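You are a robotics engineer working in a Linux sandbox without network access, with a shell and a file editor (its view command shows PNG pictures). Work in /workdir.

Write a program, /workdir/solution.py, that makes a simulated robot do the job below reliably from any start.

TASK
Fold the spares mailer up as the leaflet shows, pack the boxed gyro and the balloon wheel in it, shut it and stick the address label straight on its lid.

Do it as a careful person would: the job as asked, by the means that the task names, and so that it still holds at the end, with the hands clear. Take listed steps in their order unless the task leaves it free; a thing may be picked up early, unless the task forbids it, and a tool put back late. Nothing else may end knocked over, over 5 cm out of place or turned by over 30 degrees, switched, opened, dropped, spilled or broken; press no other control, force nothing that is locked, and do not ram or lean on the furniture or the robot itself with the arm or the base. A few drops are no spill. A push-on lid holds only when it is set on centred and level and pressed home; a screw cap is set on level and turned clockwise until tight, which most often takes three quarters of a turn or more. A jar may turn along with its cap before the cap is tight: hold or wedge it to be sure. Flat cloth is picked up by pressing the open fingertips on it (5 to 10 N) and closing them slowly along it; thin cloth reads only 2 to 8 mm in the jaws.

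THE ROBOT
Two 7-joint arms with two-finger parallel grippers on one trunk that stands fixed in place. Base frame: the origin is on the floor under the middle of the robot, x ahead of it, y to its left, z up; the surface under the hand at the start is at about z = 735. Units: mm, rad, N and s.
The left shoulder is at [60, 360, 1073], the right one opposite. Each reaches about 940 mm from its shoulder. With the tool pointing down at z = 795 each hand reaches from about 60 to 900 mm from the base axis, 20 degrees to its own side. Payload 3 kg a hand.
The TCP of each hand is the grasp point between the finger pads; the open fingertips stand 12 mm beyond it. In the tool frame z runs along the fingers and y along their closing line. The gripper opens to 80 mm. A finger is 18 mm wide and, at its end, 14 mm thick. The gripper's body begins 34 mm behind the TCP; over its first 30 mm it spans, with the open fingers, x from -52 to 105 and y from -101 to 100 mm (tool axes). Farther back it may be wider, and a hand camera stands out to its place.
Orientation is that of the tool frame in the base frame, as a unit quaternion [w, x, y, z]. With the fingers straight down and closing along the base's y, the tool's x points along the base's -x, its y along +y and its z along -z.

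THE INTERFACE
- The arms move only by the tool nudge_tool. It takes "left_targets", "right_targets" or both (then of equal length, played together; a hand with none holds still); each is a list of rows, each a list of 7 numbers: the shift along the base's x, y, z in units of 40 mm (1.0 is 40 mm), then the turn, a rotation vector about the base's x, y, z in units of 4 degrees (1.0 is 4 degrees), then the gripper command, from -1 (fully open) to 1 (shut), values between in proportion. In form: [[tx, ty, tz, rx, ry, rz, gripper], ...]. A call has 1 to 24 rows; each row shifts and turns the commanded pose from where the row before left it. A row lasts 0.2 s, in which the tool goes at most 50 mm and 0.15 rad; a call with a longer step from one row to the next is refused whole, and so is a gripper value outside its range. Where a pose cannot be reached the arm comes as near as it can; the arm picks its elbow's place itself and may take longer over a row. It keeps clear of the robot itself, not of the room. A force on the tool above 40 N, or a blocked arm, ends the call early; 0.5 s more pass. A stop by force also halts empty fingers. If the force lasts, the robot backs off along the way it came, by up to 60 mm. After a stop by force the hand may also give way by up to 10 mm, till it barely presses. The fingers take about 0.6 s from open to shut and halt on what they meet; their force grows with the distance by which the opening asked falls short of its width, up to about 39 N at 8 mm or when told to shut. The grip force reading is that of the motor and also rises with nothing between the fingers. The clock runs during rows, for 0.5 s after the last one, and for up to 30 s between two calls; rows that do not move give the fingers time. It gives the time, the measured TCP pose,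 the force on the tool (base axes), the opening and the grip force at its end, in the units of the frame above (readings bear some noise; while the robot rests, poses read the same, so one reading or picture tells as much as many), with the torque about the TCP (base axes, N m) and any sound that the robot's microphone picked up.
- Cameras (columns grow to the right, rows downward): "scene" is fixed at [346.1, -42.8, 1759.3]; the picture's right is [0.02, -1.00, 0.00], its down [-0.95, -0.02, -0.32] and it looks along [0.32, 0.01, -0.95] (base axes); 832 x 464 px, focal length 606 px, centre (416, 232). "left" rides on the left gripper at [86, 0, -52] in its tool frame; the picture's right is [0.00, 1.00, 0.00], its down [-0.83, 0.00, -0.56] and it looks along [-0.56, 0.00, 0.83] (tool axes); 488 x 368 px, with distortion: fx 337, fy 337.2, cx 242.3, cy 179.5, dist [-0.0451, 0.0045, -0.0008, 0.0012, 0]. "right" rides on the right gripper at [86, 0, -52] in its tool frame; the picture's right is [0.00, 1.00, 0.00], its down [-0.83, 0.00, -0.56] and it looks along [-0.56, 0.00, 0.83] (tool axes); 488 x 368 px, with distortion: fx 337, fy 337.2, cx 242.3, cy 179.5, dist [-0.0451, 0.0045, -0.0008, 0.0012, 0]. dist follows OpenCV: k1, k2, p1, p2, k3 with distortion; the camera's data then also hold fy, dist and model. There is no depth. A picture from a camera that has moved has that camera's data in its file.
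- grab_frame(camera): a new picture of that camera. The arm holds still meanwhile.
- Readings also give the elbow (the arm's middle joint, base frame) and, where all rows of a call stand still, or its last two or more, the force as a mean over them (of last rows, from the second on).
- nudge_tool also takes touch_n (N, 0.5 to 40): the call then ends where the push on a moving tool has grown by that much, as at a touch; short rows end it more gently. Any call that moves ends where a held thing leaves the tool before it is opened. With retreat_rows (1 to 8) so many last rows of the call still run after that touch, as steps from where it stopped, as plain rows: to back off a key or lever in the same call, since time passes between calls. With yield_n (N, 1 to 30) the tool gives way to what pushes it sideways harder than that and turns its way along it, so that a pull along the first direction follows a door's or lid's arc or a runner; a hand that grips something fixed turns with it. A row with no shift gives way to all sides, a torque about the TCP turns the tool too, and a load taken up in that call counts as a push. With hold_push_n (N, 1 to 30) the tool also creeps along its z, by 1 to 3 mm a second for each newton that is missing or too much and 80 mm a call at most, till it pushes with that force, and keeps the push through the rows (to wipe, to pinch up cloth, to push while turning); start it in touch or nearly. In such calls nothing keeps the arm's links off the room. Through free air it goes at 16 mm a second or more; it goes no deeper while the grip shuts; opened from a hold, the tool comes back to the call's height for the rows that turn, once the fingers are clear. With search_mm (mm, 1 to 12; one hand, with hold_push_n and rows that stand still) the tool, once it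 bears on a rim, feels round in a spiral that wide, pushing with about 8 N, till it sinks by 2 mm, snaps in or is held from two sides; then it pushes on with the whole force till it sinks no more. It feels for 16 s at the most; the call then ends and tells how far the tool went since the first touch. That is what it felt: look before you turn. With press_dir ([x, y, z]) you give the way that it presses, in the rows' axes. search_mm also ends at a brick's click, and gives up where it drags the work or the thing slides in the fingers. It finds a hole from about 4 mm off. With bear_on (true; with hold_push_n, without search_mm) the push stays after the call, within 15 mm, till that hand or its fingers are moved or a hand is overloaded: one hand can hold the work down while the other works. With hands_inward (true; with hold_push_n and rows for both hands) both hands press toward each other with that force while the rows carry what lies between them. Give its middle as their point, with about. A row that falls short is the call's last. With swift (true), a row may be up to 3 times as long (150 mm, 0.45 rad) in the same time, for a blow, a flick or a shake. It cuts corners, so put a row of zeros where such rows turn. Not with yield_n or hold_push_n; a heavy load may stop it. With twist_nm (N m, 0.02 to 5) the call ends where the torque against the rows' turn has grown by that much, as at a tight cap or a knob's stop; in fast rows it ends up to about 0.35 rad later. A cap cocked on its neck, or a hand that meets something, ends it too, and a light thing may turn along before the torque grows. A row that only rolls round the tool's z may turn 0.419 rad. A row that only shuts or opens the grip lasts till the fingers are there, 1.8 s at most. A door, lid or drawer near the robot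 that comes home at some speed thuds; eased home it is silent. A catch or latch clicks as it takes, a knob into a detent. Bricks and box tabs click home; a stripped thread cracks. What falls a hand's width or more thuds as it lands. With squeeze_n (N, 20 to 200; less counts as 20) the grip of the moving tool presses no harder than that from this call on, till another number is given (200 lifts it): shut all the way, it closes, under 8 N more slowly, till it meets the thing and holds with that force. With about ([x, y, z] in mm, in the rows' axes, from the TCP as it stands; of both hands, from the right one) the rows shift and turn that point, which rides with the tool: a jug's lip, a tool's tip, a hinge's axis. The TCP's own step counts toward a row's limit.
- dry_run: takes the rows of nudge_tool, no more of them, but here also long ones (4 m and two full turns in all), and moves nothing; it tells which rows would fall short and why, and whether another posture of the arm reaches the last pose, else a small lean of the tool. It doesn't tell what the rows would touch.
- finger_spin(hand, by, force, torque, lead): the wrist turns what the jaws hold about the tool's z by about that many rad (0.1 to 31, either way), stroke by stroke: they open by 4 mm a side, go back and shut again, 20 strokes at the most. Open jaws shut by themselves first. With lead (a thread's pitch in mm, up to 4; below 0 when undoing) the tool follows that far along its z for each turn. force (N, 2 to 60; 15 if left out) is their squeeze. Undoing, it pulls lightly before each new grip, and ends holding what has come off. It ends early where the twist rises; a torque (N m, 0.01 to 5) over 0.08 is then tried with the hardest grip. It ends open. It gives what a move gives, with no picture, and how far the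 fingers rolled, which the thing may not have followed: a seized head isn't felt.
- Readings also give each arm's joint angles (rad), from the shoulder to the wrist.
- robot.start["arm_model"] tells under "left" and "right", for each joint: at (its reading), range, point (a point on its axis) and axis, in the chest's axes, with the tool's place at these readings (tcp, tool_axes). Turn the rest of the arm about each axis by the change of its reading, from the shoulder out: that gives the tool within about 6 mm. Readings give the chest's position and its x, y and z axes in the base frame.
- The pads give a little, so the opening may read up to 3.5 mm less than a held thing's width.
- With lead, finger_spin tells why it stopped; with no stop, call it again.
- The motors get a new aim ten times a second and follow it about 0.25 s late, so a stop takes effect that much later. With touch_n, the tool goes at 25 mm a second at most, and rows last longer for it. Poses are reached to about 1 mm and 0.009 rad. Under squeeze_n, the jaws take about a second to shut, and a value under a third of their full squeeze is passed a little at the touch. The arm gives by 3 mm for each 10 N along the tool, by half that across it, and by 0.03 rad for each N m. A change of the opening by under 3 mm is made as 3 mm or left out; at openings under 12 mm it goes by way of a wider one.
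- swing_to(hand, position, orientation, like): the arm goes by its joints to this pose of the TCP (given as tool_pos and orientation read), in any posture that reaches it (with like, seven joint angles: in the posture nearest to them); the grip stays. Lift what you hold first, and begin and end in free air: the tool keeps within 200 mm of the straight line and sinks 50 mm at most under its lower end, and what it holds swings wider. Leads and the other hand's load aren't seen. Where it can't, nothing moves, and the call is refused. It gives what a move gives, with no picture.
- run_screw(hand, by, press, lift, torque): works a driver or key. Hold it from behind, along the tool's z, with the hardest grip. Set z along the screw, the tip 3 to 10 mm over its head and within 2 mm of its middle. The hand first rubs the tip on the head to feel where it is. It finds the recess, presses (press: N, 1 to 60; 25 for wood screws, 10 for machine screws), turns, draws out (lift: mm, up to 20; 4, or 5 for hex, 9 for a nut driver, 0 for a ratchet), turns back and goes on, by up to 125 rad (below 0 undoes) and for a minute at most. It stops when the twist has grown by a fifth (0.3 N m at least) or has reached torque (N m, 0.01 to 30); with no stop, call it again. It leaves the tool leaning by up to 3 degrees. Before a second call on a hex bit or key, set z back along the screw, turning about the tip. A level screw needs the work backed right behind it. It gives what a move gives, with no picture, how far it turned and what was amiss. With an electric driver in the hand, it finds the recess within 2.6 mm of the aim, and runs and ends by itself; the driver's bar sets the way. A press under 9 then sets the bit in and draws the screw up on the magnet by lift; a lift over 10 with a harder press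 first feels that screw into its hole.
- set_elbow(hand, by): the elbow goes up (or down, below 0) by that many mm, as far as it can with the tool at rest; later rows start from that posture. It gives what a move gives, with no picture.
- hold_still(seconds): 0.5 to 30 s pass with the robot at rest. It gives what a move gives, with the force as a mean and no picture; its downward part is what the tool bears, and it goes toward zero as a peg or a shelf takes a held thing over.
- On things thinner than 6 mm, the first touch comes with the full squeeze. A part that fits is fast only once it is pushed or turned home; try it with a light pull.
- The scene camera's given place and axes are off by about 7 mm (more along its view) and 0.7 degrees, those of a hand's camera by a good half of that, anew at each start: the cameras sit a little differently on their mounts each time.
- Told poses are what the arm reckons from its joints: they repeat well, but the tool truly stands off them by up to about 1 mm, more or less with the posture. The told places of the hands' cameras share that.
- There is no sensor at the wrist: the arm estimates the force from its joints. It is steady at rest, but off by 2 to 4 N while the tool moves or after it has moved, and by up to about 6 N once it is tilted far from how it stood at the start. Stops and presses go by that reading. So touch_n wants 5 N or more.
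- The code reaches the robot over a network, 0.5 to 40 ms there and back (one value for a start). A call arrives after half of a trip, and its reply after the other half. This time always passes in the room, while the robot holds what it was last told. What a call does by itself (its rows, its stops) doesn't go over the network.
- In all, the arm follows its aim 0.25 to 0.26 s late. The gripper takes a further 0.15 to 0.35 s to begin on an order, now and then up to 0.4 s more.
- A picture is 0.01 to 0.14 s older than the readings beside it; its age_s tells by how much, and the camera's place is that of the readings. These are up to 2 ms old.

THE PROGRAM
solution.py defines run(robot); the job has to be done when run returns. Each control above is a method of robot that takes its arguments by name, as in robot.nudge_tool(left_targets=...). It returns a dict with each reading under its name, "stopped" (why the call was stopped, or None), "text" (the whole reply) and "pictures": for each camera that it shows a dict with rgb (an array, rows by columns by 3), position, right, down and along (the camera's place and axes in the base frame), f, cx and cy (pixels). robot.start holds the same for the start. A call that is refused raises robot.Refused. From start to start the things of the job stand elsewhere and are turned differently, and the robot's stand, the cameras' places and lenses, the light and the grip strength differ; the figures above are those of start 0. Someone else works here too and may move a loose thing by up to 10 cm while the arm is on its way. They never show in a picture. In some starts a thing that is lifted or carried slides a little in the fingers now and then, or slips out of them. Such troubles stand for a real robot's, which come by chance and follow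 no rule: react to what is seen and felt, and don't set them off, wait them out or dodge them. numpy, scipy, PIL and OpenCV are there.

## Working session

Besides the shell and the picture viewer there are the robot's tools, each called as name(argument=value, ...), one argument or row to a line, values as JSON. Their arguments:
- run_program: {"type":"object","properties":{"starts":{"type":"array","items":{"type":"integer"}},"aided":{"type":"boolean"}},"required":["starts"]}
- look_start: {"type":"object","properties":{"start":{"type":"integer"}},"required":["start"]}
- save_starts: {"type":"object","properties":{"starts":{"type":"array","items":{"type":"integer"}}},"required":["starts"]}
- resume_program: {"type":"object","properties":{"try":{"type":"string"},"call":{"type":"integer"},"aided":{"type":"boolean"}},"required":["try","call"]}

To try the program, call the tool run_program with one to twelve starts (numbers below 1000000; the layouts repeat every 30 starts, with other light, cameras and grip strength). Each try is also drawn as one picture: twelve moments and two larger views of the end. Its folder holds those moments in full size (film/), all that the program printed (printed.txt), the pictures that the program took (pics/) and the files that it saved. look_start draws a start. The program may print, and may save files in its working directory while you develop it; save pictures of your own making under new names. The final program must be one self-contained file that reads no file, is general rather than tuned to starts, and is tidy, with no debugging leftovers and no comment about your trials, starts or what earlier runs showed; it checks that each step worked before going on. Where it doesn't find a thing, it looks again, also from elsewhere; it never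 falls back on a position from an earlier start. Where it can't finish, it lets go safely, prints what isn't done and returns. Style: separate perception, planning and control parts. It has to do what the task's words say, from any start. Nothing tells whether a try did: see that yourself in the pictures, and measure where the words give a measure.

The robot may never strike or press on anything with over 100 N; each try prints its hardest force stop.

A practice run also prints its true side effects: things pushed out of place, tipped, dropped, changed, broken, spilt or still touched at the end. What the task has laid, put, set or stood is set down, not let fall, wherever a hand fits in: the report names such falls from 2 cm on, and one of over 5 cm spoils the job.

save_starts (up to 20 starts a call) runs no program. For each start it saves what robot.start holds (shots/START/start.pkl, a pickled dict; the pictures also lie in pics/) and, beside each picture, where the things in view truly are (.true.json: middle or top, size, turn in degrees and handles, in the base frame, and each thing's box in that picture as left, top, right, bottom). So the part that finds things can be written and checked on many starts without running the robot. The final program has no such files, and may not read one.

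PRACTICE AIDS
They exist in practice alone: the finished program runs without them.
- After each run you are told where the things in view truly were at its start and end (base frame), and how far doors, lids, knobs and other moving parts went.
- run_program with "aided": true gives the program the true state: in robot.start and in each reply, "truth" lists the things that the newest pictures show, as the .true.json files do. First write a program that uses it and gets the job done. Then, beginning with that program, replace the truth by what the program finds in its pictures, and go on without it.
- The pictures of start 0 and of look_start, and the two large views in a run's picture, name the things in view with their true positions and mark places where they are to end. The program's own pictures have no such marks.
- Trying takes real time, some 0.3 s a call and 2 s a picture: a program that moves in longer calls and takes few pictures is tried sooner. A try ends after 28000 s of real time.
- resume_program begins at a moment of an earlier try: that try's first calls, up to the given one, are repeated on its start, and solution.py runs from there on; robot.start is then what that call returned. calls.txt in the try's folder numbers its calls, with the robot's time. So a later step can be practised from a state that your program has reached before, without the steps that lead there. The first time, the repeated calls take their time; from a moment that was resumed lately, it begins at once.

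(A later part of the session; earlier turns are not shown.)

```bash
cd /workdir; cat src/e_plan.py
```

```text
# ------------------------------------------------------------------ planning

DOWN = np.diag([-1.0, 1.0, -1.0])
OPEN, SHUT = 80.0, 0.0
PALM = 34.0
ELBOW_LOW, ELBOW_OUT, ELBOW_MIDWAY, ELBOW_UP, ELBOW_IN = 80, 60, 38, 18, -5


class Plan:
    """Poses of one hand in a frame, mirrored so that v counts toward the hand's own side."""

    def __init__(self, frame, hand):
        self.frame, self.hand, self.side = frame, hand, SIDE[hand]

    def at(self, u, v, z, opening, spin=0, back=0, out=0, point=(0, 0, 12)):
        """The pose that puts a point of the tool at u, v, z.

        From pointing down with its camera toward the robot, the hand spins its camera to its own
        side, then leans away from the robot (back) and to its own side (out).
        """
        side = self.side
        axes = self.frame.axes @ rot_x(-side * out) @ rot_y(back) @ rot_z(-side * spin) @ DOWN
        offset = axes @ (point[0], side * point[1], point[2])
        return Pose(self.frame.point((u, side * v, z)) - offset, axes, opening)

    def shifted(self, pose, u, v, z):
        return pose._replace(position=pose.position + self.frame.axes @ (u, self.side * v, z))


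class LookPlan(Plan):
    """Places for a hand's camera."""

    def overviews(self):
        return [self.at(-10, 190, 380, OPEN, back=15), self.at(90, 150, 380, OPEN, back=15),
                self.at(10, 200, 330, OPEN, back=10, out=-20), self.at(-50, 170, 300, OPEN, back=20)]

    def calibration(self):
        return [self.at(70, 190, 260, OPEN, 90, out=-15), self.corner(),
                self.at(-10, 140, 260, OPEN, back=15)]

    def side_views(self):
        return [self.at(60, 320, 280, OPEN, back=10), self.at(130, 330, 330, OPEN, back=10, out=-15),
                self.at(-30, 230, 330, OPEN, back=5), self.at(60, 280, 300, OPEN, 90)]

    def aloft(self):
        return self.at(0, 230, 270, OPEN, 40)

    def overhead(self):
        return self.at(0, 20, 230, OPEN, 40)

    def corner(self):
        return self.at(-20, 190, 170, OPEN, 40)

    def beside(self):
        return self.at(10, 210, 190, OPEN, 90)

    def across(self):
        return self.at(0, 135, 190, OPEN, 90)

    def above(self):
        return self.at(-20, 0, 170, OPEN, back=8)

    def above_aslant(self):
        return self.at(-15, 25, 185, OPEN, 35, 8)

    def behind(self):
        return self.at(90, 70, 200, OPEN, 150)

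    def behind_aslant(self):
        return self.at(60, 100, 190, OPEN, 120)


class PushPlan(Plan):
    """Sliding the flat blank with shut fingertips against its edges."""

    def _tip(self, edge, gap, z):
        return self.at(edge * (66 + gap), 185, z, SHUT, spin=-90)

    def edge_toward(self, goal):
        """1 if this side has to be pushed on its rear edge to reach the goal, -1 for its front edge."""
        return 1 if goal.local(self.frame.point((0, self.side * 185, 0)))[0] > -3 else -1

    def hover(self, goal):
        return Leg(self._tip(self.edge_toward(goal), 8, 120), self._tip(self.edge_toward(goal), 8, 50))

    def lengthwise(self, goal):
        edge, end = self.edge_toward(goal), PushPlan(goal, self.hand)
        return [Leg(self._tip(edge, 8, 4), step=15),
                Leg(self._tip(edge, 8, -1.5), self._tip(edge, 0, -1.5), step=GENTLE),
                Leg(end._tip(edge, 0, -1.5), step=5), Leg(end._tip(edge, 5, 0), end._tip(edge, 5, 120))]

    def inward(self, distance, station):
        """Push on the side wall's end or, if the hand would come near the feeder there, on the front ear."""
        near = max(station.local(self.frame.point((u, self.side * v, 0)))[0] for u, v in ((0, 345), (27, 260)))
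        u, touch = (-25, 237) if near < 74 else (-80, 162)

        def tip(v, z):
            return self.at(u, touch + v, z, SHUT)
        return [Leg(tip(9, 120), tip(9, 4)), Leg(tip(9, -1.5), tip(-3, -1.5), step=GENTLE),
                Leg(tip(-distance, -1.5), step=5), Leg(tip(5 - distance, 0), tip(5 - distance, 120))]


class BackWallPlan(Plan):
    """Creasing the back wall: one hand works from the front and one from the rear."""

    def _pin(self, z):
        return self.at(101, 60, z, SHUT, 180, 25, 10, (7, -10, 12))

    def to_pin(self):
        return Leg(self.at(90, 150, 120, SHUT, 60), self._pin(60), self._pin(6))

    def pin(self):
        return Leg(self._pin(-6), step=GENTLE)

    def unpin(self):
        return Leg(self.at(110, 70, 40, SHUT, 180, 15, 10), self.at(150, 120, 200, SHUT, 180),
                   self.at(205, 160, 205, OPEN, 165))

    def to_front_edge(self):
        return Leg(self.at(-105, 90, 120, SHUT, 15), self.at(-140, 75, 30, SHUT, 15, -8, -12),
                   self.at(-140, 75, -15, SHUT, 15, -14, -12))

    def _under_base(self, angle):
        v, out = np.interp(angle, (45, 90), (75, 84)), np.interp(angle, (20, 60, 100), (-12, 14, 26))
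        radius, u, along = (170.5, 56.5, -10) if angle < 66 else (148, 55, 12)
        return self.at(u - radius * cos(angle), v, radius * sin(angle), SHUT, 15, -24, out, (-9, 9, along))

    def lift_base(self):
        return [Leg(self.shifted(self._under_base(0), -10, 0, -7), *map(self._under_base, (0, 2, 4, 7, 10, 14, 20)),
                    step=8),
                Leg(*map(self._under_base, range(30, 81, 10))), Leg(*map(self._under_base, (90, 103)))]

    def lower_base(self):
        return Leg(*map(self._under_base, (90, 80, 70, 60, 50, 45)))

    def _over_base(self, u, z):
        return self.at(u, 40, z, SHUT, back=-5)

    def around_base(self):
        return Leg(self.at(-97, 65, 97, SHUT, 10, -15), self._over_base(-108, 172), self._over_base(-40, 175))

    def tip_base_down(self):
        """Laying the base flat again raises the back wall and the lid."""
        arc = [self._over_base(56.5 - 150 * cos(a), 150 * sin(a) + 4) for a in (60, 50, 40, 30, 20, 10, 3)]
        return [Leg(*arc, step=20), self.off_base()]

    def _on_base(self, z):
        return self.at(-48, 0, z, OPEN, back=-20, point=(7, 0, 12))

    def to_base(self):
        return Leg(self._on_base(40), self._on_base(6))

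    def hold_base(self):
        return Leg(self._on_base(-6), step=GENTLE)

    def off_base(self):
        return Leg(self.at(-70, 20, 50, OPEN, back=-15), self.at(-70, 150, 170, OPEN, 40))

    def _behind(self, u, z, back, spin=180, v=99, out=10):
        return self.at(u, v, z, OPEN, spin, back, out, (-9, 46, 12))

    def _on_wall(self, angle):
        return self._behind(56.5 + 46 * cos(angle) + 1.5 * sin(angle), 46 * sin(angle) - 1.5 * cos(angle),
                            25, 180, np.interp(angle, (100, 125), (99, 78)),
                            np.interp(angle, (105, 135), (10, 2)))

    def around_lid(self):
        return Leg(self.at(205, 200, 240, OPEN, 160))

    def to_rear(self):
        return Leg(self._behind(228, 170, 0, 160, 105), self._behind(228, 40, 0, 160, 105))

    def overfold(self):
        return [Leg(self._behind(195, 35, 5, 170), self._behind(150, 35, 18), self._behind(100, 42, 25),
                    self._on_wall(80), self._on_wall(90), step=22),
                Leg(*map(self._on_wall, (100, 110, 120, 135)), step=6),
                Leg(*map(self._on_wall, (145, 150, 155, 160)), step=2.5)]

    def overfold_to(self, angle):
        return Leg(self._on_wall(angle), step=GENTLE)

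    def release(self):
        return [Leg(*map(self._on_wall, (135, 125, 110, 95)), step=12),
                Leg(self._behind(110, 50, 20), self._behind(160, 80, 10), step=20),
                Leg(self.at(185, 170, 260, OPEN, 180), self.at(70, 220, 240, OPEN, 90))]


class FrontWallPlan(Plan):
    """Raising the front wall, and holding the box by it."""

    GRIP_AT = {"left": 80, "right": 68}

    def _on_base(self, z):
        return self.at(-10, 85, z, OPEN, -12)

    def to_base(self):
        return Leg(self.at(-10, 150, 220, OPEN, -12), self._on_base(100), self._on_base(5))

    def hold_base(self):
        return Leg(self._on_base(-6), step=GENTLE)

    def off_base(self):
        return Leg(self.at(-10, 120, 90, OPEN, -12), self.at(-30, 170, 130, OPEN, 40))

    def _at_edge(self, angle):
        return self.at(-56.5 - 57.5 * cos(angle), self.GRIP_AT[self.hand], 57.5 * sin(angle), 44, 90, -24,
                       np.interp(angle, (45, 70), (-8, 0)), (0, -22, 0))

    def to_edge(self, angle):
        above = self.at(-110, self.GRIP_AT[self.hand], 45 + angle, 44, 90, -12, -8)
        return Leg(self.at(-100, 80, 120, 44, 90), above, self.shifted(self._at_edge(angle), -8, 0, 20))

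    def astride(self, opening, z=30.0):
        return self.at(-56.5 + 0.03 * z, self.GRIP_AT[self.hand], z, opening, 90, 2)

    def raise_wall(self, angle):
        """Lift the wall by its edge from this angle on; the box gives way a little to the rear."""
        angles = [angle] + [a for a in (5, 10, 20, 30, 45, 60, 75) if a > angle]
        return [Leg(self.shifted(self._at_edge(angle), -6, 0, 0), step=15),
                Leg(*map(self._at_edge, angles), self.shifted(self.astride(44), 4, 0, 0), step=8),
                Leg(self.shifted(self.astride(16), 4, 0, 0))]

    def take(self):
        return [Leg(self.at(-60, 140, 110, 40, 90), self.astride(40, 80), self.astride(40)),
                Leg(self.astride(SHUT))]

    def slide(self):
        return [Leg(self.astride(SHUT, 30.5), step=10), Leg(self.astride(SHUT, 28), step=GENTLE)]

    def let_go(self):
        return [Leg(self.astride(40, 28)), Leg(self.astride(40, 90), self.at(-50, 190, 130, OPEN, 90))]


class SideWallPlan(Plan):
    """Folding in the two ears of one side, then rolling its wall over them into the slots."""

    EAR_OVERFOLD = 158

    def _hook(self, u, v, opening=OPEN, raised=0):
        return self.at(u, v, np.interp(u, (30, 97), (22, 30)), opening, 90,
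                       np.interp(u, (50, 97), (0, -11)), 30, (0, opening / 2, 12 + raised))

    def _back_ear(self, angle, z=None):
        z = np.interp(angle, (100, 125, 150), (35, 22, 12)) if z is None else z
        along = np.interp(angle, (70, 95), (0, 12))
        return self.at(58 - 42 * sin(angle) + 1.5 * cos(angle), 95 + 42 * cos(angle) + 1.5 * sin(angle),
                       z + 0.85 * (12 - along), OPEN, 0, np.interp(angle, (20, 90), (-30, -22)), 0,
                       (np.interp(angle, (80, 100), (9, -9)), -53, along))

    def _front_ear(self, angle):
        return self.at(-56.5 + 35 * sin(angle) - 1.5 * cos(angle), 95 + 35 * cos(angle) + 1.5 * sin(angle),
                       25, OPEN, 0, np.interp(angle, (70, 110), (-8, 4)), 0,
                       (np.interp(angle, (80, 100), (-9, 9)), -53, 12))

    def hook_back_ear(self):
        """Creasing the back wall has bent its ears backward; a finger pulls one forward again."""
        hooked = self._hook(55, 137, 50)
        return [Leg(self._hook(97, 150, raised=70), self._hook(97, 138), step=30),
                Leg(self._hook(55, 137), hooked, hooked, hooked, self._hook(20, 134, 50), step=15),
                Leg(self._hook(35, 137, 50), self._hook(40, 150, 50, 45), self.at(10, 215, 70, OPEN, 10, 5),
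                    step=30)]

    def back_ear(self):
        """The legs that fold the back ear far over, and those that leave it."""
        start = self._back_ear(8)
        fold = [Leg(self.shifted(start, -25, 40, 25), self.shifted(start, 0, 25, 0), start, step=30),
                Leg(*map(self._back_ear, (25, 40, 55, 70, 80, 90, 100)), step=20),
                Leg(*map(self._back_ear, np.linspace(100, self.EAR_OVERFOLD, 6)[1:]), step=8)]
        arc = [self._back_ear(angle, 12) for angle in (140, 125, 110, 95)]
        return fold, [Leg(*arc, self.shifted(arc[-1], -5, 25, 0), step=12),
                      Leg(self.shifted(self._back_ear(70), -10, 40, 10))]

    def front_ear(self):
        start = self._front_ear(0)
        fold = [Leg(self.shifted(start, 40, 35, 55)),
                Leg(self.shifted(start, 20, 35, 0), self.shifted(start, -8, 35, 0),
                    self.shifted(start, -8, 0, 0), step=30),
                Leg(*map(self._front_ear, np.linspace(0, self.EAR_OVERFOLD, 13)), step=20)]
        arc = [self._front_ear(angle) for angle in (140, 125, 110, 95, 80, 70)]
        return fold, [Leg(*arc, self.shifted(arc[-1], 10, 30, 10), step=20)]

    def away_from(self, pose):
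        return Leg(self.shifted(pose, -10, 5, 60), self.shifted(pose, -20, 70, 90), step=15)

    def right_back_wall(self):
        """Dragging the top of the back ear forward stands the back wall fully upright."""
        def tip(u, z):
            return self.at(u, 93, z, SHUT, back=-15, point=(9, 0, 12))
        return [Leg(tip(34, 80), tip(39, 64)), Leg(tip(38, 56.5), tip(26, 51.5), tip(22, 51.5), step=2),
                Leg(tip(21, 62), step=4), Leg(tip(0, 85))]

    def _finger(self, v, z, out, opening=SHUT, face=13):
        """The inner finger's tip at v, z: its outer face, or with face=0 its pad."""
        return self.at(0, v, z, opening, out=out, point=(0, -opening / 2 - face, 12))

    def raise_wall(self):
        curl = [(216.5, 3, 0), (215, 10, 8), (212.5, 19, 16), (207, 29, 22), (200, 36, 25), (178, 38, 25),
                (170, 52, 25)]
        return [Leg(self._finger(227, 60, 0), self._finger(227, 4, 0)),
                Leg(self._finger(227, -2, 0), self._finger(217, -2, 0), step=GENTLE),
                Leg(*(self._finger(*place) for place in curl), step=5),
                Leg(self._finger(158, 70, 25), self._finger(140, 86, 25), self._finger(120, 97, 25), step=10),
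                Leg(self._finger(120, 97, 25, OPEN), self._finger(97, 103, 25, OPEN), step=8)]

    def over_sprung_wall(self):
        return [Leg(self._finger(97, 140, 25, OPEN), self._finger(97, 103, 25, OPEN), step=25)]

    def _astride(self, z, opening, v=94.5):
        return self.at(0, v, z, opening)

    def roll_wall(self):
        arc = [self._finger(95 + 46 * cos(a), 61 + 46 * sin(a), 25, np.interp(a, (130, 165), (OPEN, 60)))
               for a in (105, 120, 135, 150, 165)]
        return [Leg(*arc, self._finger(50, 59, 25, 55, 0), step=10),
                Leg(self._finger(53, 38, 20, 49.5, 0), self._finger(68, 24, 8, 32, 0), step=5),
                Leg(self._astride(24, 22, 90), step=2),
                Leg(self._astride(24, SHUT, 93), self._astride(24, SHUT))]

    def palm_at(self, pose):
        """The palm's v and z."""
        _, v, z = self.frame.local(pose.position + pose.axes @ (0, 0, -PALM))
        return self.side * v, z

    def sweep_tabs(self, v):
        """With the palm on the wall's top, one finger sweeps the tabs over their slots."""
        def palm(z, out):
            return self.at(0, v, z, 36, out=out, point=(0, -13, -PALM))
        return [Leg(palm(68, 15), step=10), Leg(palm(54, 15), palm(54, -19), step=GENTLE, turn=1.5),
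                Leg(palm(54, -1), palm(51, -1), step=GENTLE, turn=3)]

    def leave_wall(self):
        return Leg(self._astride(25, 36), self._astride(90, 60))


class PackPlan(Plan):
    """Carrying a thing from the board into the box; the frame is the box's."""

    def __init__(self, frame, hand, shape, state):
        super().__init__(frame, hand)
        self.thing = Plan(Frame.on_board(state["x"], state["y"]), hand)
        self.u, self.v, _ = self.frame.local(self.thing.frame.origin) * (1, self.side, 1)
        if shape is GYRO:
            self.spin = (110 - state["yaw"]) % 180 - 20
        else:
            self.spin = 0 if self.v > 220 else 90

    def over_thing(self, z, opening=OPEN):
        return self.thing.at(0, 0, z, opening, self.spin)

    def hover(self):
        return Leg(self.over_thing(150), self.over_thing(60))

    def descend(self):
        return Leg(self.over_thing(25), self.over_thing(4), step=12)

    def carry(self, v):
        """Low over the board and wide of the lid's wing, then up and over the wall."""
        lifted = self.over_thing(30, SHUT)
        return Leg(lifted, self.shifted(lifted, 0, max(265 - self.v, 0), 0), self.at(-5, 265, 30, SHUT),
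                   self.at(-5, 215, 78, SHUT), self.at(2, v, 78, SHUT), self.at(2, v, 35, SHUT), step=30)

    def set_down(self, v):
        return Leg(self.at(2, v, 15.5, SHUT), step=4)


class LidPlan(Plan):
    """Creasing the wings and the tuck flap, and shutting the lid.

    rise is the lid's angle above its shut place.
    """

    UPRIGHT = 95
    TUCKED = 112

    def __init__(self, frame, hand):
        super().__init__(frame, hand)
        self.lid = Plan(frame.moved((HALF_BASE, 0, WALL), rot_y(self.UPRIGHT - 90)), hand)

    def _flap(self, rise, opening, above=0):
        return self.at(HALF_BASE - LID * cos(rise), 40, WALL + LID * sin(rise) + 22 + above, opening, 90)

    def over_flap(self, rise):
        return Leg(self.at(30, 170, 260, OPEN, 90), self._flap(rise, OPEN, 50))

    def pinch_flap(self, rise):
        return [Leg(self._flap(rise, OPEN), step=20), Leg(self._flap(rise, SHUT))]

    def stand_lid(self, rise):
        return Leg(*(self._flap(a, SHUT) for a in np.linspace(rise, self.UPRIGHT, 4)[1:]), step=8)

    def leave_flap(self):
        return [Leg(self._flap(self.UPRIGHT, 60)),
                Leg(self._flap(self.UPRIGHT, 60, 50), self.at(70, 170, 235, 66, 90, out=20))]

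    def _wing(self, angle, beside=0, behind=0):
        radius = np.interp(angle, (0, 45, 80, 100, 170), (35, 35, 44, 33, 30))
        ahead = radius * sin(angle) - 1.5 * cos(angle) - behind
        opening = 66 if angle <= 100 else 2 * ahead - 3
        return self.lid.at(-ahead, 87 + radius * cos(angle) + 1.5 * sin(angle) + beside,
                           np.interp(angle, (30, 110), (72, 56)), opening, 90, 0,
                           np.interp(angle, (20, 110), (48, 66)),
                           (-9, -opening / 2 - np.interp(angle, (80, 100), (14, 0)), 12))

    def beside_wing(self):
        return Leg(self.at(30, 230, 170, 66, 80, out=20), self._wing(0, 65, 22))

    def fold_wing(self):
        return [Leg(self._wing(0, 45, 22), self._wing(0, 0, 22), step=30),
                Leg(*map(self._wing, (0, 15, 30, 45, 60, 80, 100)), step=14),
                Leg(*map(self._wing, range(110, 161, 10)), step=8)]

    def pinch_wing(self, lower=0):
        return self.lid.at(-1.5, 57, 56 - lower, SHUT, 90, 0, 66, (-9, 0, 12))

    def leave_wing(self):
        return [Leg(*map(self._wing, (160, 145, 130, 115, 100)), self._wing(100, 25), step=8),
                Leg(self._wing(100, 70))]

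    @staticmethod
    def _on_flap(rise, tuck, radius):
        """The flap's crease, and a point on the flap's outer face, as u and z."""
        crease = np.array([HALF_BASE - LID * cos(rise), WALL + LID * sin(rise)])
        slope = rise - tuck
        return crease, crease + [1.5 * sin(slope) - radius * cos(slope), 1.5 * cos(slope) + radius * sin(slope)]

    def _tuck(self, tuck):
        u, z = self._on_flap(self.UPRIGHT, tuck, 35)[1]
        face = np.interp(self.UPRIGHT - tuck, (-10, 10), (0, 14))
        return self.at(u, 25, z, 70, 90, point=(0, -35 - face, 12))

    def _straddle(self, rise, tuck, radius, back, slack=0):
        """One fingertip on the flap and the other on the lid, which holds the crease between them."""
        crease, (u, z) = self._on_flap(rise, tuck, radius)
        normal = np.array([sin(rise), cos(rise)])
        opening = ((crease - (u, z)) @ normal + 1.5) / (normal @ (cos(back), -sin(back))) + slack
        return self.at(u, 25, z, opening, 90, back, point=(0, -opening / 2, 12))

    def to_flap(self):
        return Leg(self.at(75, 150, 240, 70, 90, out=15), self.shifted(self._tuck(0), 15, 40, 45))

    def fold_flap(self):
        return [Leg(self.shifted(self._tuck(0), 15, 0, 0)),
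                Leg(*map(self._tuck, (0, 20, 40, 60, 75, 90, 105, self.TUCKED)), step=12),
                Leg(*(self._straddle(self.UPRIGHT, self.TUCKED, 35, 0, slack)
                      for slack in (30, 22, 14, 6, 2)), step=6)]

    def _on_side_wall(self, depth):
        return self.at(0, 99.5 - 0.27 * depth, 59.5 - depth, 70, 90, out=38, point=(-2, 0, 12))

    def hold_side_wall(self):
        return [Leg(self.at(0, 170, 130, 70, 90, out=38), self._on_side_wall(-35), self._on_side_wall(-8),
                    step=25), Leg(self._on_side_wall(9), step=GENTLE)]

    def leave_side_wall(self):
        return Leg(self._on_side_wall(-40), step=10)

    def guide_flap_in(self):
        stages = [(85, 110, 35, -2), (65, 110, 35, -10), (47, 112, 35, -18), (40, 114, 35, -20),
                  (34, 116, 34, -21), (29, 116, 33, -22), (25, 116, 30, -22), (21, 114, 27, -22)]
        return [Leg(self._straddle(*stage), step=8) for stage in stages]

    def _on_lid(self, rise, back=-5, opening=76):
        radius = np.interp(rise, (5, 20), (76, 72))
        return self.at(HALF_BASE - radius * cos(rise) + 1.5 * sin(rise), 25,
                       WALL + radius * sin(rise) + 1.5 * cos(rise), opening, 90, back, 0, (0, opening / 2, 12))

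    def push_lid_home(self):
        """The rear fingertip stays on the lid while the front one lets the flap go and moves over the wall."""
        stages = [(20, -19, 44), (18.5, -16, 49), (17, -14, 54), (15, -12, 60), (12.5, -10, 66), (10, -7, 71)]
        return [Leg(*(self._on_lid(*stage) for stage in stages), self._on_lid(5), step=2),
                Leg(*map(self._on_lid, (0, -3)), step=GENTLE)]

    def leave_lid(self):
        return Leg(self._on_lid(10), self._on_lid(30), step=8)


class LabelPlan(Plan):
    """Peeling the label off its feeder (in the label's frame) and laying it on the lid (in the box's).

    held tells how the label has slid and turned between the fingers, which the hand makes up for.
    """

    PLACE = 20
    LID_TOP = 60
    LAID = 58
    OVER_LID = (-10, PLACE, 150)
    HELD_TRUE = {"along": 0.0, "across": 0.0, "turn": 0.0, "droop": 6.0}

    def __init__(self, frame, hand, held=HELD_TRUE):
        super().__init__(frame, hand)
        self.held = held

    def tips(self, u, v, z):
        """The frame between the fingertips, with x along the label and z across its face."""
        slanted = self.frame.moved((u, self.side * v, z), rot_y(45) @ rot_z(-self.held["turn"]))
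        return slanted.moved((-self.held["along"], -self.held["across"], 0))

    def _pinch(self, u, v, z, opening):
        return Plan(self.tips(u, v, z), self.hand).at(0, 0, 0, opening, 90, -90)

    def hover(self):
        return Leg(self.at(-20, 20, 200, 40, 90))

    def approach(self):
        return Leg(self.at(-60, 30, 190, 40, 90, -15), self._pinch(-85, 0, 130, 40),
                   self._pinch(-65, 0, LABEL_Z + 4, 40))

    def reach(self):
        return Leg(self._pinch(-45, 0, LABEL_Z + 5, 40), self._pinch(-27, 0, LABEL_Z + 7, 40), step=8)

    def grasp(self):
        return Leg(self._pinch(-27, 0, LABEL_Z + 12, SHUT))

    def peel(self):
        arc = [self._pinch(s - 21 - (s + 10) * cos(52), 0, LABEL_Z + (s + 10) * sin(52), SHUT)
               for s in (15, 30, 45, 60, 72)]
        return [Leg(*arc, step=4), Leg(self._pinch(-20, 0, 170, SHUT), step=10)]

    def over_lid(self):
        return Leg(self._pinch(*self.OVER_LID, SHUT), step=20)

    def _laying(self, laid, opening=SHUT):
        free = HeldLabel.OVERHANG - laid
        return self._pinch(45 - laid - free * cos(47), self.PLACE, self.LID_TOP + free * sin(47), opening)

    def lay(self):
        return [Leg(self._pinch(-4, self.PLACE, self.LID_TOP + 70, SHUT), step=20),
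                Leg(self._pinch(-4, self.PLACE, self.LID_TOP + 59, SHUT), step=3),
                Leg(*map(self._laying, (10, 20, 30, 40, 50, self.LAID)), step=3)]

    def release(self):
        end = self._laying(self.LAID, 12)
        return [Leg(self.shifted(end, 4, 0, 4)),
                Leg(self.shifted(end, -3, 0, 3), self.shifted(end, -22, 0, 3), step=2),
                Leg(self.shifted(end, -40, 0, 8), step=3), Leg(self.at(-60, 50, 130, 12, 90, -30), step=13)]

    def withdraw(self):
        return Leg(self.at(-30, 150, 190, OPEN, 90, -15), self.at(0, 230, 220, OPEN, 90))

    def _on_label(self, depth):
        spot = Plan(self.frame.moved((21, 12 - self.PLACE, self.LID_TOP), rot_z(-45)), self.hand)
        return spot.at(0, -0.3 * depth, -depth, SHUT, 90, out=45, point=(9, 0, 12))

    def hold_down(self):
        spot = self._on_label(0)
        return [Leg(self.shifted(spot, 50, 60, 90), self.shifted(spot, 15, 15, 25), self._on_label(-6), step=25),
                Leg(self._on_label(7), step=GENTLE)]

    def lift_off(self):
        spot = self._on_label(0)
        return Leg(self.shifted(spot, 15, 15, 25), self.shifted(spot, 30, 150, 100), step=25)

    def dab(self, u):
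        """Both fingertips press one stretch of the label on; the frame is the laid label's."""
        def tips(height):
            return self.at(u, 0, self.LID_TOP + height, 30)
        return [Leg(tips(15), tips(3), step=15), Leg(tips(-5), step=GENTLE), Leg(tips(15), step=10)]
```

```bash
cd /workdir; cat src/f_job.py
```

```text
# ----------------------------------------------------------------------- job

WORK_AREA = ((430, 900), (-650, 650))
STATION_FROM_BOARD = -118
SIDE_PANELS = ("front ear", "back ear", "outer", "top", "inner")
LOCKED_TOP = 60.3
HOLDING_FORCE = 16
TRIES = 3


class Job:
    """The steps of the job, each with the look or the feel that shows it has worked.

    The right arm works with its elbow out, which keeps its wrist bent and the arms apart. The left
    one has a shelf beside it and keeps its elbow up.
    """

    def __init__(self, robot):
        self.arms = Arms(robot)
        self.mounts = {camera: np.zeros(len(Fit.MOUNT_SPREAD)) for camera in HANDS}
        self.box = {}
        self.packed = []
        self.station = None

    def steps(self):
        return [
            ("finding the things", self.survey),
            ("placing the blank", self.place_blank),
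            ("raising the back wall", self.raise_back_wall),
            ("creasing the back wall", self.crease_back_wall),
            ("raising the front wall", self.raise_front_wall),
            ("taking it in the left hand", self.hold_for_right_side),
            ("folding the right ears", lambda: self.fold_ears("right")),
            ("locking the right wall", lambda: self.lock_side_wall("right")),
            ("taking it in the right hand", self.hold_for_left_side),
            ("folding the left ears", lambda: self.fold_ears("left")),
            ("locking the left wall", lambda: self.lock_side_wall("left")),
            ("letting go of the tray", self.leave_tray),
            ("packing the gyro", lambda: self.pack(GYRO, 45)),
            ("packing the wheel", lambda: self.pack(WHEEL, 52)),
            ("creasing the wings", self.crease_wings),
            ("shutting the lid", self.shut_lid),
            ("peeling the label", self.peel_label),
            ("sticking the label on", self.stick_label),
        ]

    # looking

    def plan(self, kind, hand, *more):
        return kind(Frame.of(self.box), hand, *more)

    def look(self, *hands):
        self.arms.wait(0.5)
        return [View(hand, self.arms.shoot(hand), self.mounts) for hand in hands]

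    def look_from(self, poses):
        self.arms.move_both({hand: Leg(pose) for hand, pose in poses.items()})
        return self.look(*poses)

    def look_around(self, hands, *places):
        """Views of the mailer from some of a LookPlan's places."""
        return [view for place in places
                for view in self.look_from({hand: place(self.plan(LookPlan, hand)) for hand in hands})]

    def track(self, views, loose=(), reach=12):
        """Bring the mailer's state up to date; loose gives the creases whose angles are in doubt."""
        spread = {"x": 8, "y": 8, "yaw": 3, **dict(loose)}
        fit = Fit(MAILER, self.box, spread, views, reach)
        if fit.support() < 0.4:
            refits = [Fit(MAILER, guess, spread, views, 20) for guess in nearby(self.box)]
            fit = max(fit, *refits, key=Fit.support)
        if fit.support() < 0.3:
            raise Trouble("the mailer is not where or how it should be")
        self.box = fit.state

    def track_blank(self, views):
        self.box = search(MAILER, views, around(self.box, 130))[0]
        self.track(views)

    def swing_elbow(self, hand, swivel, place=LookPlan.aloft):
        pose = place(self.plan(LookPlan, hand))
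        self.arms.move(hand, Leg(pose))
        self.arms.swing(hand, pose, swivel)

    def straighten_left_arm(self):
        """Unwind the left shoulder, with the elbow upright or, where the shelf is near, a little inward."""
        self.swing_elbow("left", np.interp(self.box["y"], (-100, -20), (ELBOW_IN, 0)), LookPlan.overhead)

    # the flat blank

    def survey(self):
        front = Frame.on_board(565, 0)
        views = []
        for poses in zip(*(LookPlan(front, hand).overviews() for hand in HANDS)):
            views += self.look_from(dict(zip(HANDS, poses)))
            blank, score = search(MAILER, views, WORK_AREA)
            if score > 0.3:
                break
        else:
            raise Trouble("the mailer was not found")
        self.box = blank
        for poses in zip(*(self.plan(LookPlan, hand).calibration() for hand in HANDS)):
            views += self.look_from(dict(zip(HANDS, poses)))
        fit = Fit(MAILER, blank, {"x": 20, "y": 20, "yaw": 5}, views, 20, HANDS)
        board = find(BOARD, views, around(blank, 200))
        if fit.support() < 0.5 or board is None:
            raise Trouble("the mailer and its board could not be made out")
        self.box, self.station = fit.state, Frame.of(board).moved((STATION_FROM_BOARD, 0, 0))

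    def place_blank(self):
        """Push the blank until its front wall overhangs the board, where a finger gets under it."""
        for _ in range(2 * TRIES):
            u, v, _ = self.station.local(Frame.of(self.box).origin)
            if abs(v) > 30:
                hand = "left" if v > 0 else "right"
                self.arms.move(hand, *self.plan(PushPlan, hand).inward(abs(v), self.station))
            elif -10 < u < 6 and abs(self.box["yaw"] - self.station.state()["yaw"]) < 3:
                return
            else:
                self.push_lengthwise(self.station.moved((0, v, 0)))
            self.track_blank(self.look_around(HANDS, LookPlan.corner))
        raise Trouble("the blank would not slide into place")

    def push_lengthwise(self, goal):
        plans = {hand: self.plan(PushPlan, hand) for hand in HANDS}
        self.arms.move_both({hand: plans[hand].hover(goal) for hand in HANDS})
        self.arms.wait(0.5)
        if Fit(MAILER, self.box, {"x": 1, "y": 1}, self.look(*HANDS), 3).support() < 0.3:
            self.arms.move_both({hand: Leg(plans[hand].hover(goal).poses[0]) for hand in HANDS})
            return
        for legs in zip(*(plans[hand].lengthwise(goal) for hand in HANDS)):
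            self.arms.move_both(dict(zip(HANDS, legs)))

    def raise_back_wall(self):
        arms = self.arms
        self.swing_elbow("right", ELBOW_MIDWAY)
        arms.turn_elbow("right", ELBOW_OUT)
        front, rear = self.plan(BackWallPlan, "right"), self.plan(BackWallPlan, "left")
        arms.move_both({"right": front.to_front_edge(), "left": rear.to_pin()})
        arms.turn_elbow("right", ELBOW_OUT)
        arms.move("left", rear.pin())
        arms.bear_down("left", 23)
        arms.move("right", *front.lift_base())
        arms.wait(5)
        arms.move("right", front.lower_base())
        arms.move_both({"right": front.around_base(), "left": rear.unpin()})
        arms.move("right", *front.tip_base_down())
        self.box["back"] = 48
        self.track(self.look(*HANDS), {"back": 8, "lid": 3}, 20)
        if self.box["back"] < 30:
            raise Trouble("the back wall did not come up")

    def crease_back_wall(self):
        """Card springs back, so the wall is folded far over to come to rest upright."""
        arms = self.arms
        for _ in range(TRIES):
            front, rear = self.plan(BackWallPlan, "right"), self.plan(BackWallPlan, "left")
            arms.turn_elbow("right", ELBOW_OUT)
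            arms.move_both({"right": front.to_base(), "left": rear.to_rear()})
            arms.move("right", front.hold_base())
            arms.bear_down("right", 23)
            with suppress(Blocked):
                arms.move("left", *rear.overfold())
                for angle in (165, 170):
                    if arms.force("left") < 30:
                        arms.move("left", rear.overfold_to(angle))
                        arms.wait(1)
            arms.wait(9)
            arms.move("left", *rear.release())
            arms.move("right", front.off_base())
            self.box.update({"back": 89, "lid": -23, "left back ear": -30, "right back ear": -30})
            self.track(self.look(*HANDS), {"back": 5, "lid": 10, "left back ear": 10, "right back ear": 10})
            if self.box["back"] > 81:
                return
            arms.move("left", rear.around_lid())
        raise Trouble("the back wall does not stay upright")

    # the tray

    def raise_front_wall(self):
        arms = self.arms
        for _ in range(TRIES):
            holder, lifter = self.plan(FrontWallPlan, "left"), self.plan(FrontWallPlan, "right")
            arms.turn_elbow("right", ELBOW_OUT)
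            angle = max(self.box.get("front", 0) - 6, 0)
            arms.move_both({"right": lifter.to_edge(angle), "left": holder.to_base()})
            arms.move("left", holder.hold_base())
            arms.bear_down("left", 28)
            with suppress(Blocked):
                arms.move("right", *lifter.raise_wall(angle))
            arms.move("left", holder.off_base())
            arms.grip("right", SHUT)
            if self.pinches_card("right"):
                self.box["front"] = 90
                self.slide_box("right", 0, 0)
                return
            arms.move("right", *lifter.let_go())
            self.box["front"] = 25
            self.track(self.look_around(HANDS, LookPlan.corner), {"front": 20, "lid": 5})
        raise Trouble("the front wall does not come up")

    def pinches_card(self, hand):
        return 0.5 < self.arms.width(hand) < 4.5

    def slide_box(self, holder, u, v):
        """The hand that holds the front wall slides the box to u, v from the station and presses it down."""
        self.box.update(self.station.moved((u, v, 0)).state())
        self.arms.move(holder, *self.plan(FrontWallPlan, holder).slide())
        self.arms.bear_down(holder, HOLDING_FORCE)

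    def hand_over(self, hand):
        self.arms.move(hand, *self.plan(FrontWallPlan, hand).take())
        if not self.pinches_card(hand):
            raise Trouble("the front wall is not between the fingers")
        self.arms.move(OTHER[hand], *self.plan(FrontWallPlan, OTHER[hand]).let_go())

    def hold_for_right_side(self):
        self.hand_over("left")
        self.slide_box("left", 0, 0)

    def hold_for_left_side(self):
        """The left wrist stays bent without the elbow going far out if the box stands farther off."""
        self.arms.turn_elbow("right", ELBOW_OUT)
        self.hand_over("right")
        x, y, _ = self.station.origin
        self.slide_box("right", np.clip(np.interp(y, (-150, 0), (640, 680)) - x, 0, 150), -80)
        if self.arms.swivel("left") < 8:
            self.swing_elbow("left", ELBOW_UP)

    def fold_ears(self, hand):
        arms = self.arms
        self.track(self.look_around([hand], LookPlan.beside, LookPlan.corner), {"lid": 5, "back": 2})
        ears = {f"{hand} back ear": SideWallPlan.back_ear, f"{hand} front ear": SideWallPlan.front_ear}
        standing_out = list(ears)
        for _ in range(TRIES):
            plan = self.plan(SideWallPlan, hand)
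            arms.turn_elbow(hand, {"left": ELBOW_UP, "right": ELBOW_OUT}[hand])
            try:
                if f"{hand} back ear" in standing_out:
                    arms.move(hand, *plan.hook_back_ear())
                arms.turn_elbow(hand, {"left": ELBOW_MIDWAY, "right": ELBOW_OUT}[hand])
                for ear in standing_out:
                    fold, leave = ears[ear](plan)
                    arms.move(hand, *fold)
                    arms.wait(6)
                    arms.move(hand, *leave)
                arms.move(hand, *plan.right_back_wall())
            except Blocked:
                arms.move(hand, plan.away_from(arms.aim[hand]))
                arms.bear_down(OTHER[hand], HOLDING_FORCE)
            self.box.update({"back": 90, **dict.fromkeys(ears, 93)})
            views = self.look_around([hand], LookPlan.corner)
            self.track(views, reach=6)
            standing_out = [ear for ear in ears if flap_angle(self.box, ear, views) < 70]
            if not standing_out:
                return
        raise Trouble(f"the {standing_out[0]} does not stay folded in")

    def lock_side_wall(self, hand):
        arms = self.arms
        arms.turn_elbow(hand, {"left": ELBOW_UP, "right": ELBOW_OUT}[hand])
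        arms.move(hand, *self.plan(SideWallPlan, hand).raise_wall())
        for _ in range(TRIES):
            plan = self.plan(SideWallPlan, hand)
            with suppress(Blocked):
                arms.move(hand, *plan.roll_wall())
            sunk = 7 < arms.width(hand) < 14 and self.sink_tabs(hand, plan)
            arms.move(hand, plan.leave_wall())
            self.box.update({f"{hand} {panel}": 90 for panel in SIDE_PANELS})
            views = self.look_around([hand], LookPlan.corner)
            if sunk and stands_upright(self.box, f"{hand} outer", views):
                self.track(views, reach=6)
                return
            arms.move(hand, *plan.over_sprung_wall())
        raise Trouble(f"the {hand} wall does not lock")

    def sink_tabs(self, hand, plan):
        """Work the tabs of a pinched wall into their slots; its top then lies level with the other walls."""
        arms = self.arms
        v, _ = plan.palm_at(arms.reached(hand))
        arms.bear_down(OTHER[hand], HOLDING_FORCE)
        try:
            arms.move(hand, *plan.sweep_tabs(v))
            arms.bear_down(hand, 30)
        except Blocked:
            return False
        arms.wait(2)
        return plan.palm_at(arms.reached(hand))[1] < LOCKED_TOP

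    def leave_tray(self):
        self.swing_elbow("left", ELBOW_IN)
        self.slide_box("right", 0, 5)
        self.arms.move("right", *self.plan(FrontWallPlan, "right").let_go())
        views = self.look_around(HANDS, LookPlan.corner, LookPlan.beside)
        self.track(views, {"lid": 5})
        for hand in HANDS:
            if not stands_upright(self.box, f"{hand} outer", views):
                raise Trouble(f"the {hand} wall has sprung open")

    # the contents

    def locate(self, shape, hand, z=0.0):
        """Look for a thing on the hand's side of the box, from one place after another."""
        views, beside = [], self.box["y"] + SIDE[hand] * np.array([110, 620])
        for pose in LookPlan(self.station, hand).side_views():
            views += self.look_from({hand: pose})
            state = find(shape, views, (WORK_AREA[0], sorted(beside)), z)
            if state is not None:
                return state
        raise Trouble(f"the {shape.name} was not found")

    def hover_over(self, shape, hand, plan_for, z=0.0):
        """Bring a hand over a thing, following it until it is seen to lie still there; returns its state."""
        state = self.locate(shape, hand, z)
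        for _ in range(2 * TRIES):
            self.arms.move(hand, plan_for(state).hover())
            self.arms.wait(0.5)
            seen = find(shape, self.look(hand), around(state, 40), z)
            if seen is None:
                self.arms.lift(hand, CARD_Z + 160)
                state = self.locate(shape, hand, z)
            elif apart(seen, state) < 5:
                return seen
            else:
                state = seen
        raise Trouble(f"the {shape.name} does not stay in one place")

    def pack(self, shape, width):
        arms, hand, box = self.arms, "left", Frame.of(self.box)
        taken = [box.local(Frame.of(state).origin)[1] for state in self.packed]
        v = 38 if taken and taken[0] < 0 else -36

        def plan_for(state):
            return self.plan(PackPlan, hand, shape, state)

        for _ in range(TRIES + 1):
            plan = plan_for(self.hover_over(shape, hand, plan_for))
            arms.move(hand, plan.descend(), touch_n=15)
            arms.grip(hand, SHUT, squeeze_n=40)
            arms.wait(0.5)
            if abs(arms.width(hand) - width) < 6:
                with suppress(Slipped):
                    arms.move(hand, plan.carry(v), carrying=True)
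                    arms.move(hand, plan.set_down(v), touch_n=12)
            arms.grip(hand, max(arms.width(hand), width) + 11, squeeze_n=200)
            arms.lift(hand, CARD_Z + 120)
            for place in (LookPlan.above, LookPlan.above_aslant):
                seen = find(shape, self.look_around([hand], place), around(self.box, 75), CARD)
                if seen is not None and np.all(np.abs(box.local(Frame.of(seen).origin)[:2]) < (45, 80)):
                    self.packed.append(seen)
                    return
        raise Trouble(f"the {shape.name} could not be put in")

    # the lid

    def crease_wing(self, hand):
        """Fold a wing onto the lid and pinch the two together."""
        plan = self.plan(LidPlan, hand)
        for _ in range(TRIES):
            self.arms.move(hand, *plan.fold_wing(), Leg(plan.pinch_wing()))
            if 4 < self.arms.width(hand) < 9:
                return
            self.arms.move(hand, *plan.leave_wing())
        raise Trouble(f"the {hand} wing does not fold over")

    def crease_wings(self):
        """One hand steadies the lid while the other one folds; the right hand ends holding the tuck flap bent."""
        arms = self.arms
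        self.straighten_left_arm()
        self.track(self.look_around(HANDS, LookPlan.beside), {"lid": 5})
        left, right = self.plan(LidPlan, "left"), self.plan(LidPlan, "right")
        rise = 180 - self.box["back"] - self.box["lid"]
        arms.turn_elbow("right", ELBOW_MIDWAY)
        arms.move_both({"left": left.beside_wing(), "right": right.over_flap(rise)})
        arms.move("right", *right.pinch_flap(rise), right.stand_lid(rise))
        self.crease_wing("left")
        loosen, leave = right.leave_flap()
        arms.move("right", loosen)
        arms.move("left", Leg(left.pinch_wing(lower=6), step=GENTLE))
        arms.move("right", leave, Leg(right.beside_wing().poses[-1]))
        arms.turn_elbow("right", ELBOW_UP)
        self.crease_wing("right")
        arms.wait(5)
        arms.move("right", *right.leave_wing())
        arms.turn_elbow("right", ELBOW_LOW)
        arms.move("right", right.to_flap())
        arms.turn_elbow("right", ELBOW_OUT)
        arms.move("right", *right.fold_flap())
        arms.move("left", *left.leave_wing())
        self.box.update({"lid": -4, "tuck": 107, "left wing": 103, "right wing": 103})

    def shut_lid(self):
        arms = self.arms
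        self.track(self.look_around(["left"], LookPlan.beside, LookPlan.corner), {"lid": 3})
        left, right = self.plan(LidPlan, "left"), self.plan(LidPlan, "right")
        arms.move("left", *left.hold_side_wall())
        arms.bear_down("left", 18)
        arms.move("right", *right.guide_flap_in(), *right.push_lid_home())
        arms.wait(2)
        arms.move("right", right.leave_lid())
        arms.move("left", left.leave_side_wall())
        self.box.update({"lid": 91, "tuck": 88})
        self.check_lid()

    def check_lid(self):
        views = self.look_around(HANDS, LookPlan.corner, LookPlan.across)
        self.track(views)
        if lid_gap(self.box, views) > 0.08:
            raise Trouble("the lid does not stay shut")

    # the label

    def peel_label(self):
        arms, hand = self.arms, "right"

        def plan_for(state):
            return LabelPlan(Frame.of({**state, "z": 0}), hand)

        self.straighten_left_arm()
        arms.move("left", Leg(self.plan(LookPlan, "left").behind()))
        for _ in range(TRIES):
            state = self.hover_over(LABEL, hand, plan_for, LABEL_Z)
            plan = plan_for(state)
            arms.turn_elbow(hand, ELBOW_OUT)
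            arms.move(hand, plan.approach())
            arms.wait(0.5)
            seen = find(LABEL, self.look(hand), around(state, 20), LABEL_Z)
            if seen is not None and apart(seen, state) < 7:
                arms.move(hand, plan.reach())
                with suppress(Blocked):
                    arms.move(hand, plan.grasp())
                arms.wait(1)
                arms.move(hand, *plan.peel())
                if find(LABEL, self.look(hand), around(state, 20), LABEL_Z) is None:
                    return
            arms.lift(hand, CARD_Z + 190)
        raise Trouble("the label does not come off its feeder")

    def label_in_hand(self):
        """How the label sits between the right hand's fingers, as the left hand's camera shows it."""
        plan, views = self.plan(LabelPlan, "right"), []
        self.arms.move("right", plan.over_lid())
        for place in (LookPlan.behind, LookPlan.behind_aslant):
            views += self.look_around(["left"], place)
            fit = Fit(HeldLabel(plan.tips(*plan.OVER_LID)), plan.HELD_TRUE,
                      {"along": 8, "across": 8, "turn": 8, "droop": 4}, views, 20)
            if fit.support() > 0.6:
                return fit.state
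        raise Trouble("the label is not between the fingers")

    def label_on_lid(self):
        box = Frame.of(self.box)
        guess = {**box.moved((0, -LabelPlan.PLACE, 0)).state(), "z": LabelPlan.LID_TOP - 2}
        views = []
        for place in (LookPlan.above, LookPlan.above_aslant):
            views += self.look_around(["left"], place)
            fit = Fit(LABEL, guess, {"x": 10, "y": 10, "yaw": 8}, views, 20)
            if fit.support() > 0.5:
                return fit.state
        raise Trouble("the label does not lie on the lid")

    def stick_label(self):
        """The left hand holds the laid part down while the glued end is drawn off the right one's finger."""
        arms = self.arms
        left, right = self.plan(LabelPlan, "left"), self.plan(LabelPlan, "right", self.label_in_hand())
        arms.move("right", *right.lay())
        arms.move("left", *left.hold_down())
        arms.move("right", *right.release())
        arms.move("left", left.lift_off())
        arms.move("right", right.withdraw())
        laid = LabelPlan(Frame.of({**self.label_on_lid(), "z": 0}), "left")
        for u in (34, 11, -11, -34):
            arms.move("left", *laid.dab(u))
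        yaw = self.label_on_lid()["yaw"]
        self.check_lid()
        if abs(yaw - self.box["yaw"]) > 5:
            raise Trouble("the label lies askew")

    def give_up(self):
        """Let go where the hands are and lift them clear."""
        for hand in HANDS:
            try:
                self.arms.grip(hand, min(self.arms.width(hand) + 40, OPEN), squeeze_n=200)
                self.arms.lift(hand, CARD_Z + 250)
            except Trouble as trouble:
                print(f"The {hand} hand could not be lifted clear: {trouble}.")


def run(robot):
    job = Job(robot)
    steps = job.steps()
    for index, (name, step) in enumerate(steps):
        try:
            step()
        except Trouble as trouble:
            print(f"Stopped while {name}: {trouble}.")
            print("Not done:", ", ".join(name for name, _ in steps[index:]))
            job.give_up()
            return
    print("The mailer is packed, shut and labelled.")
```

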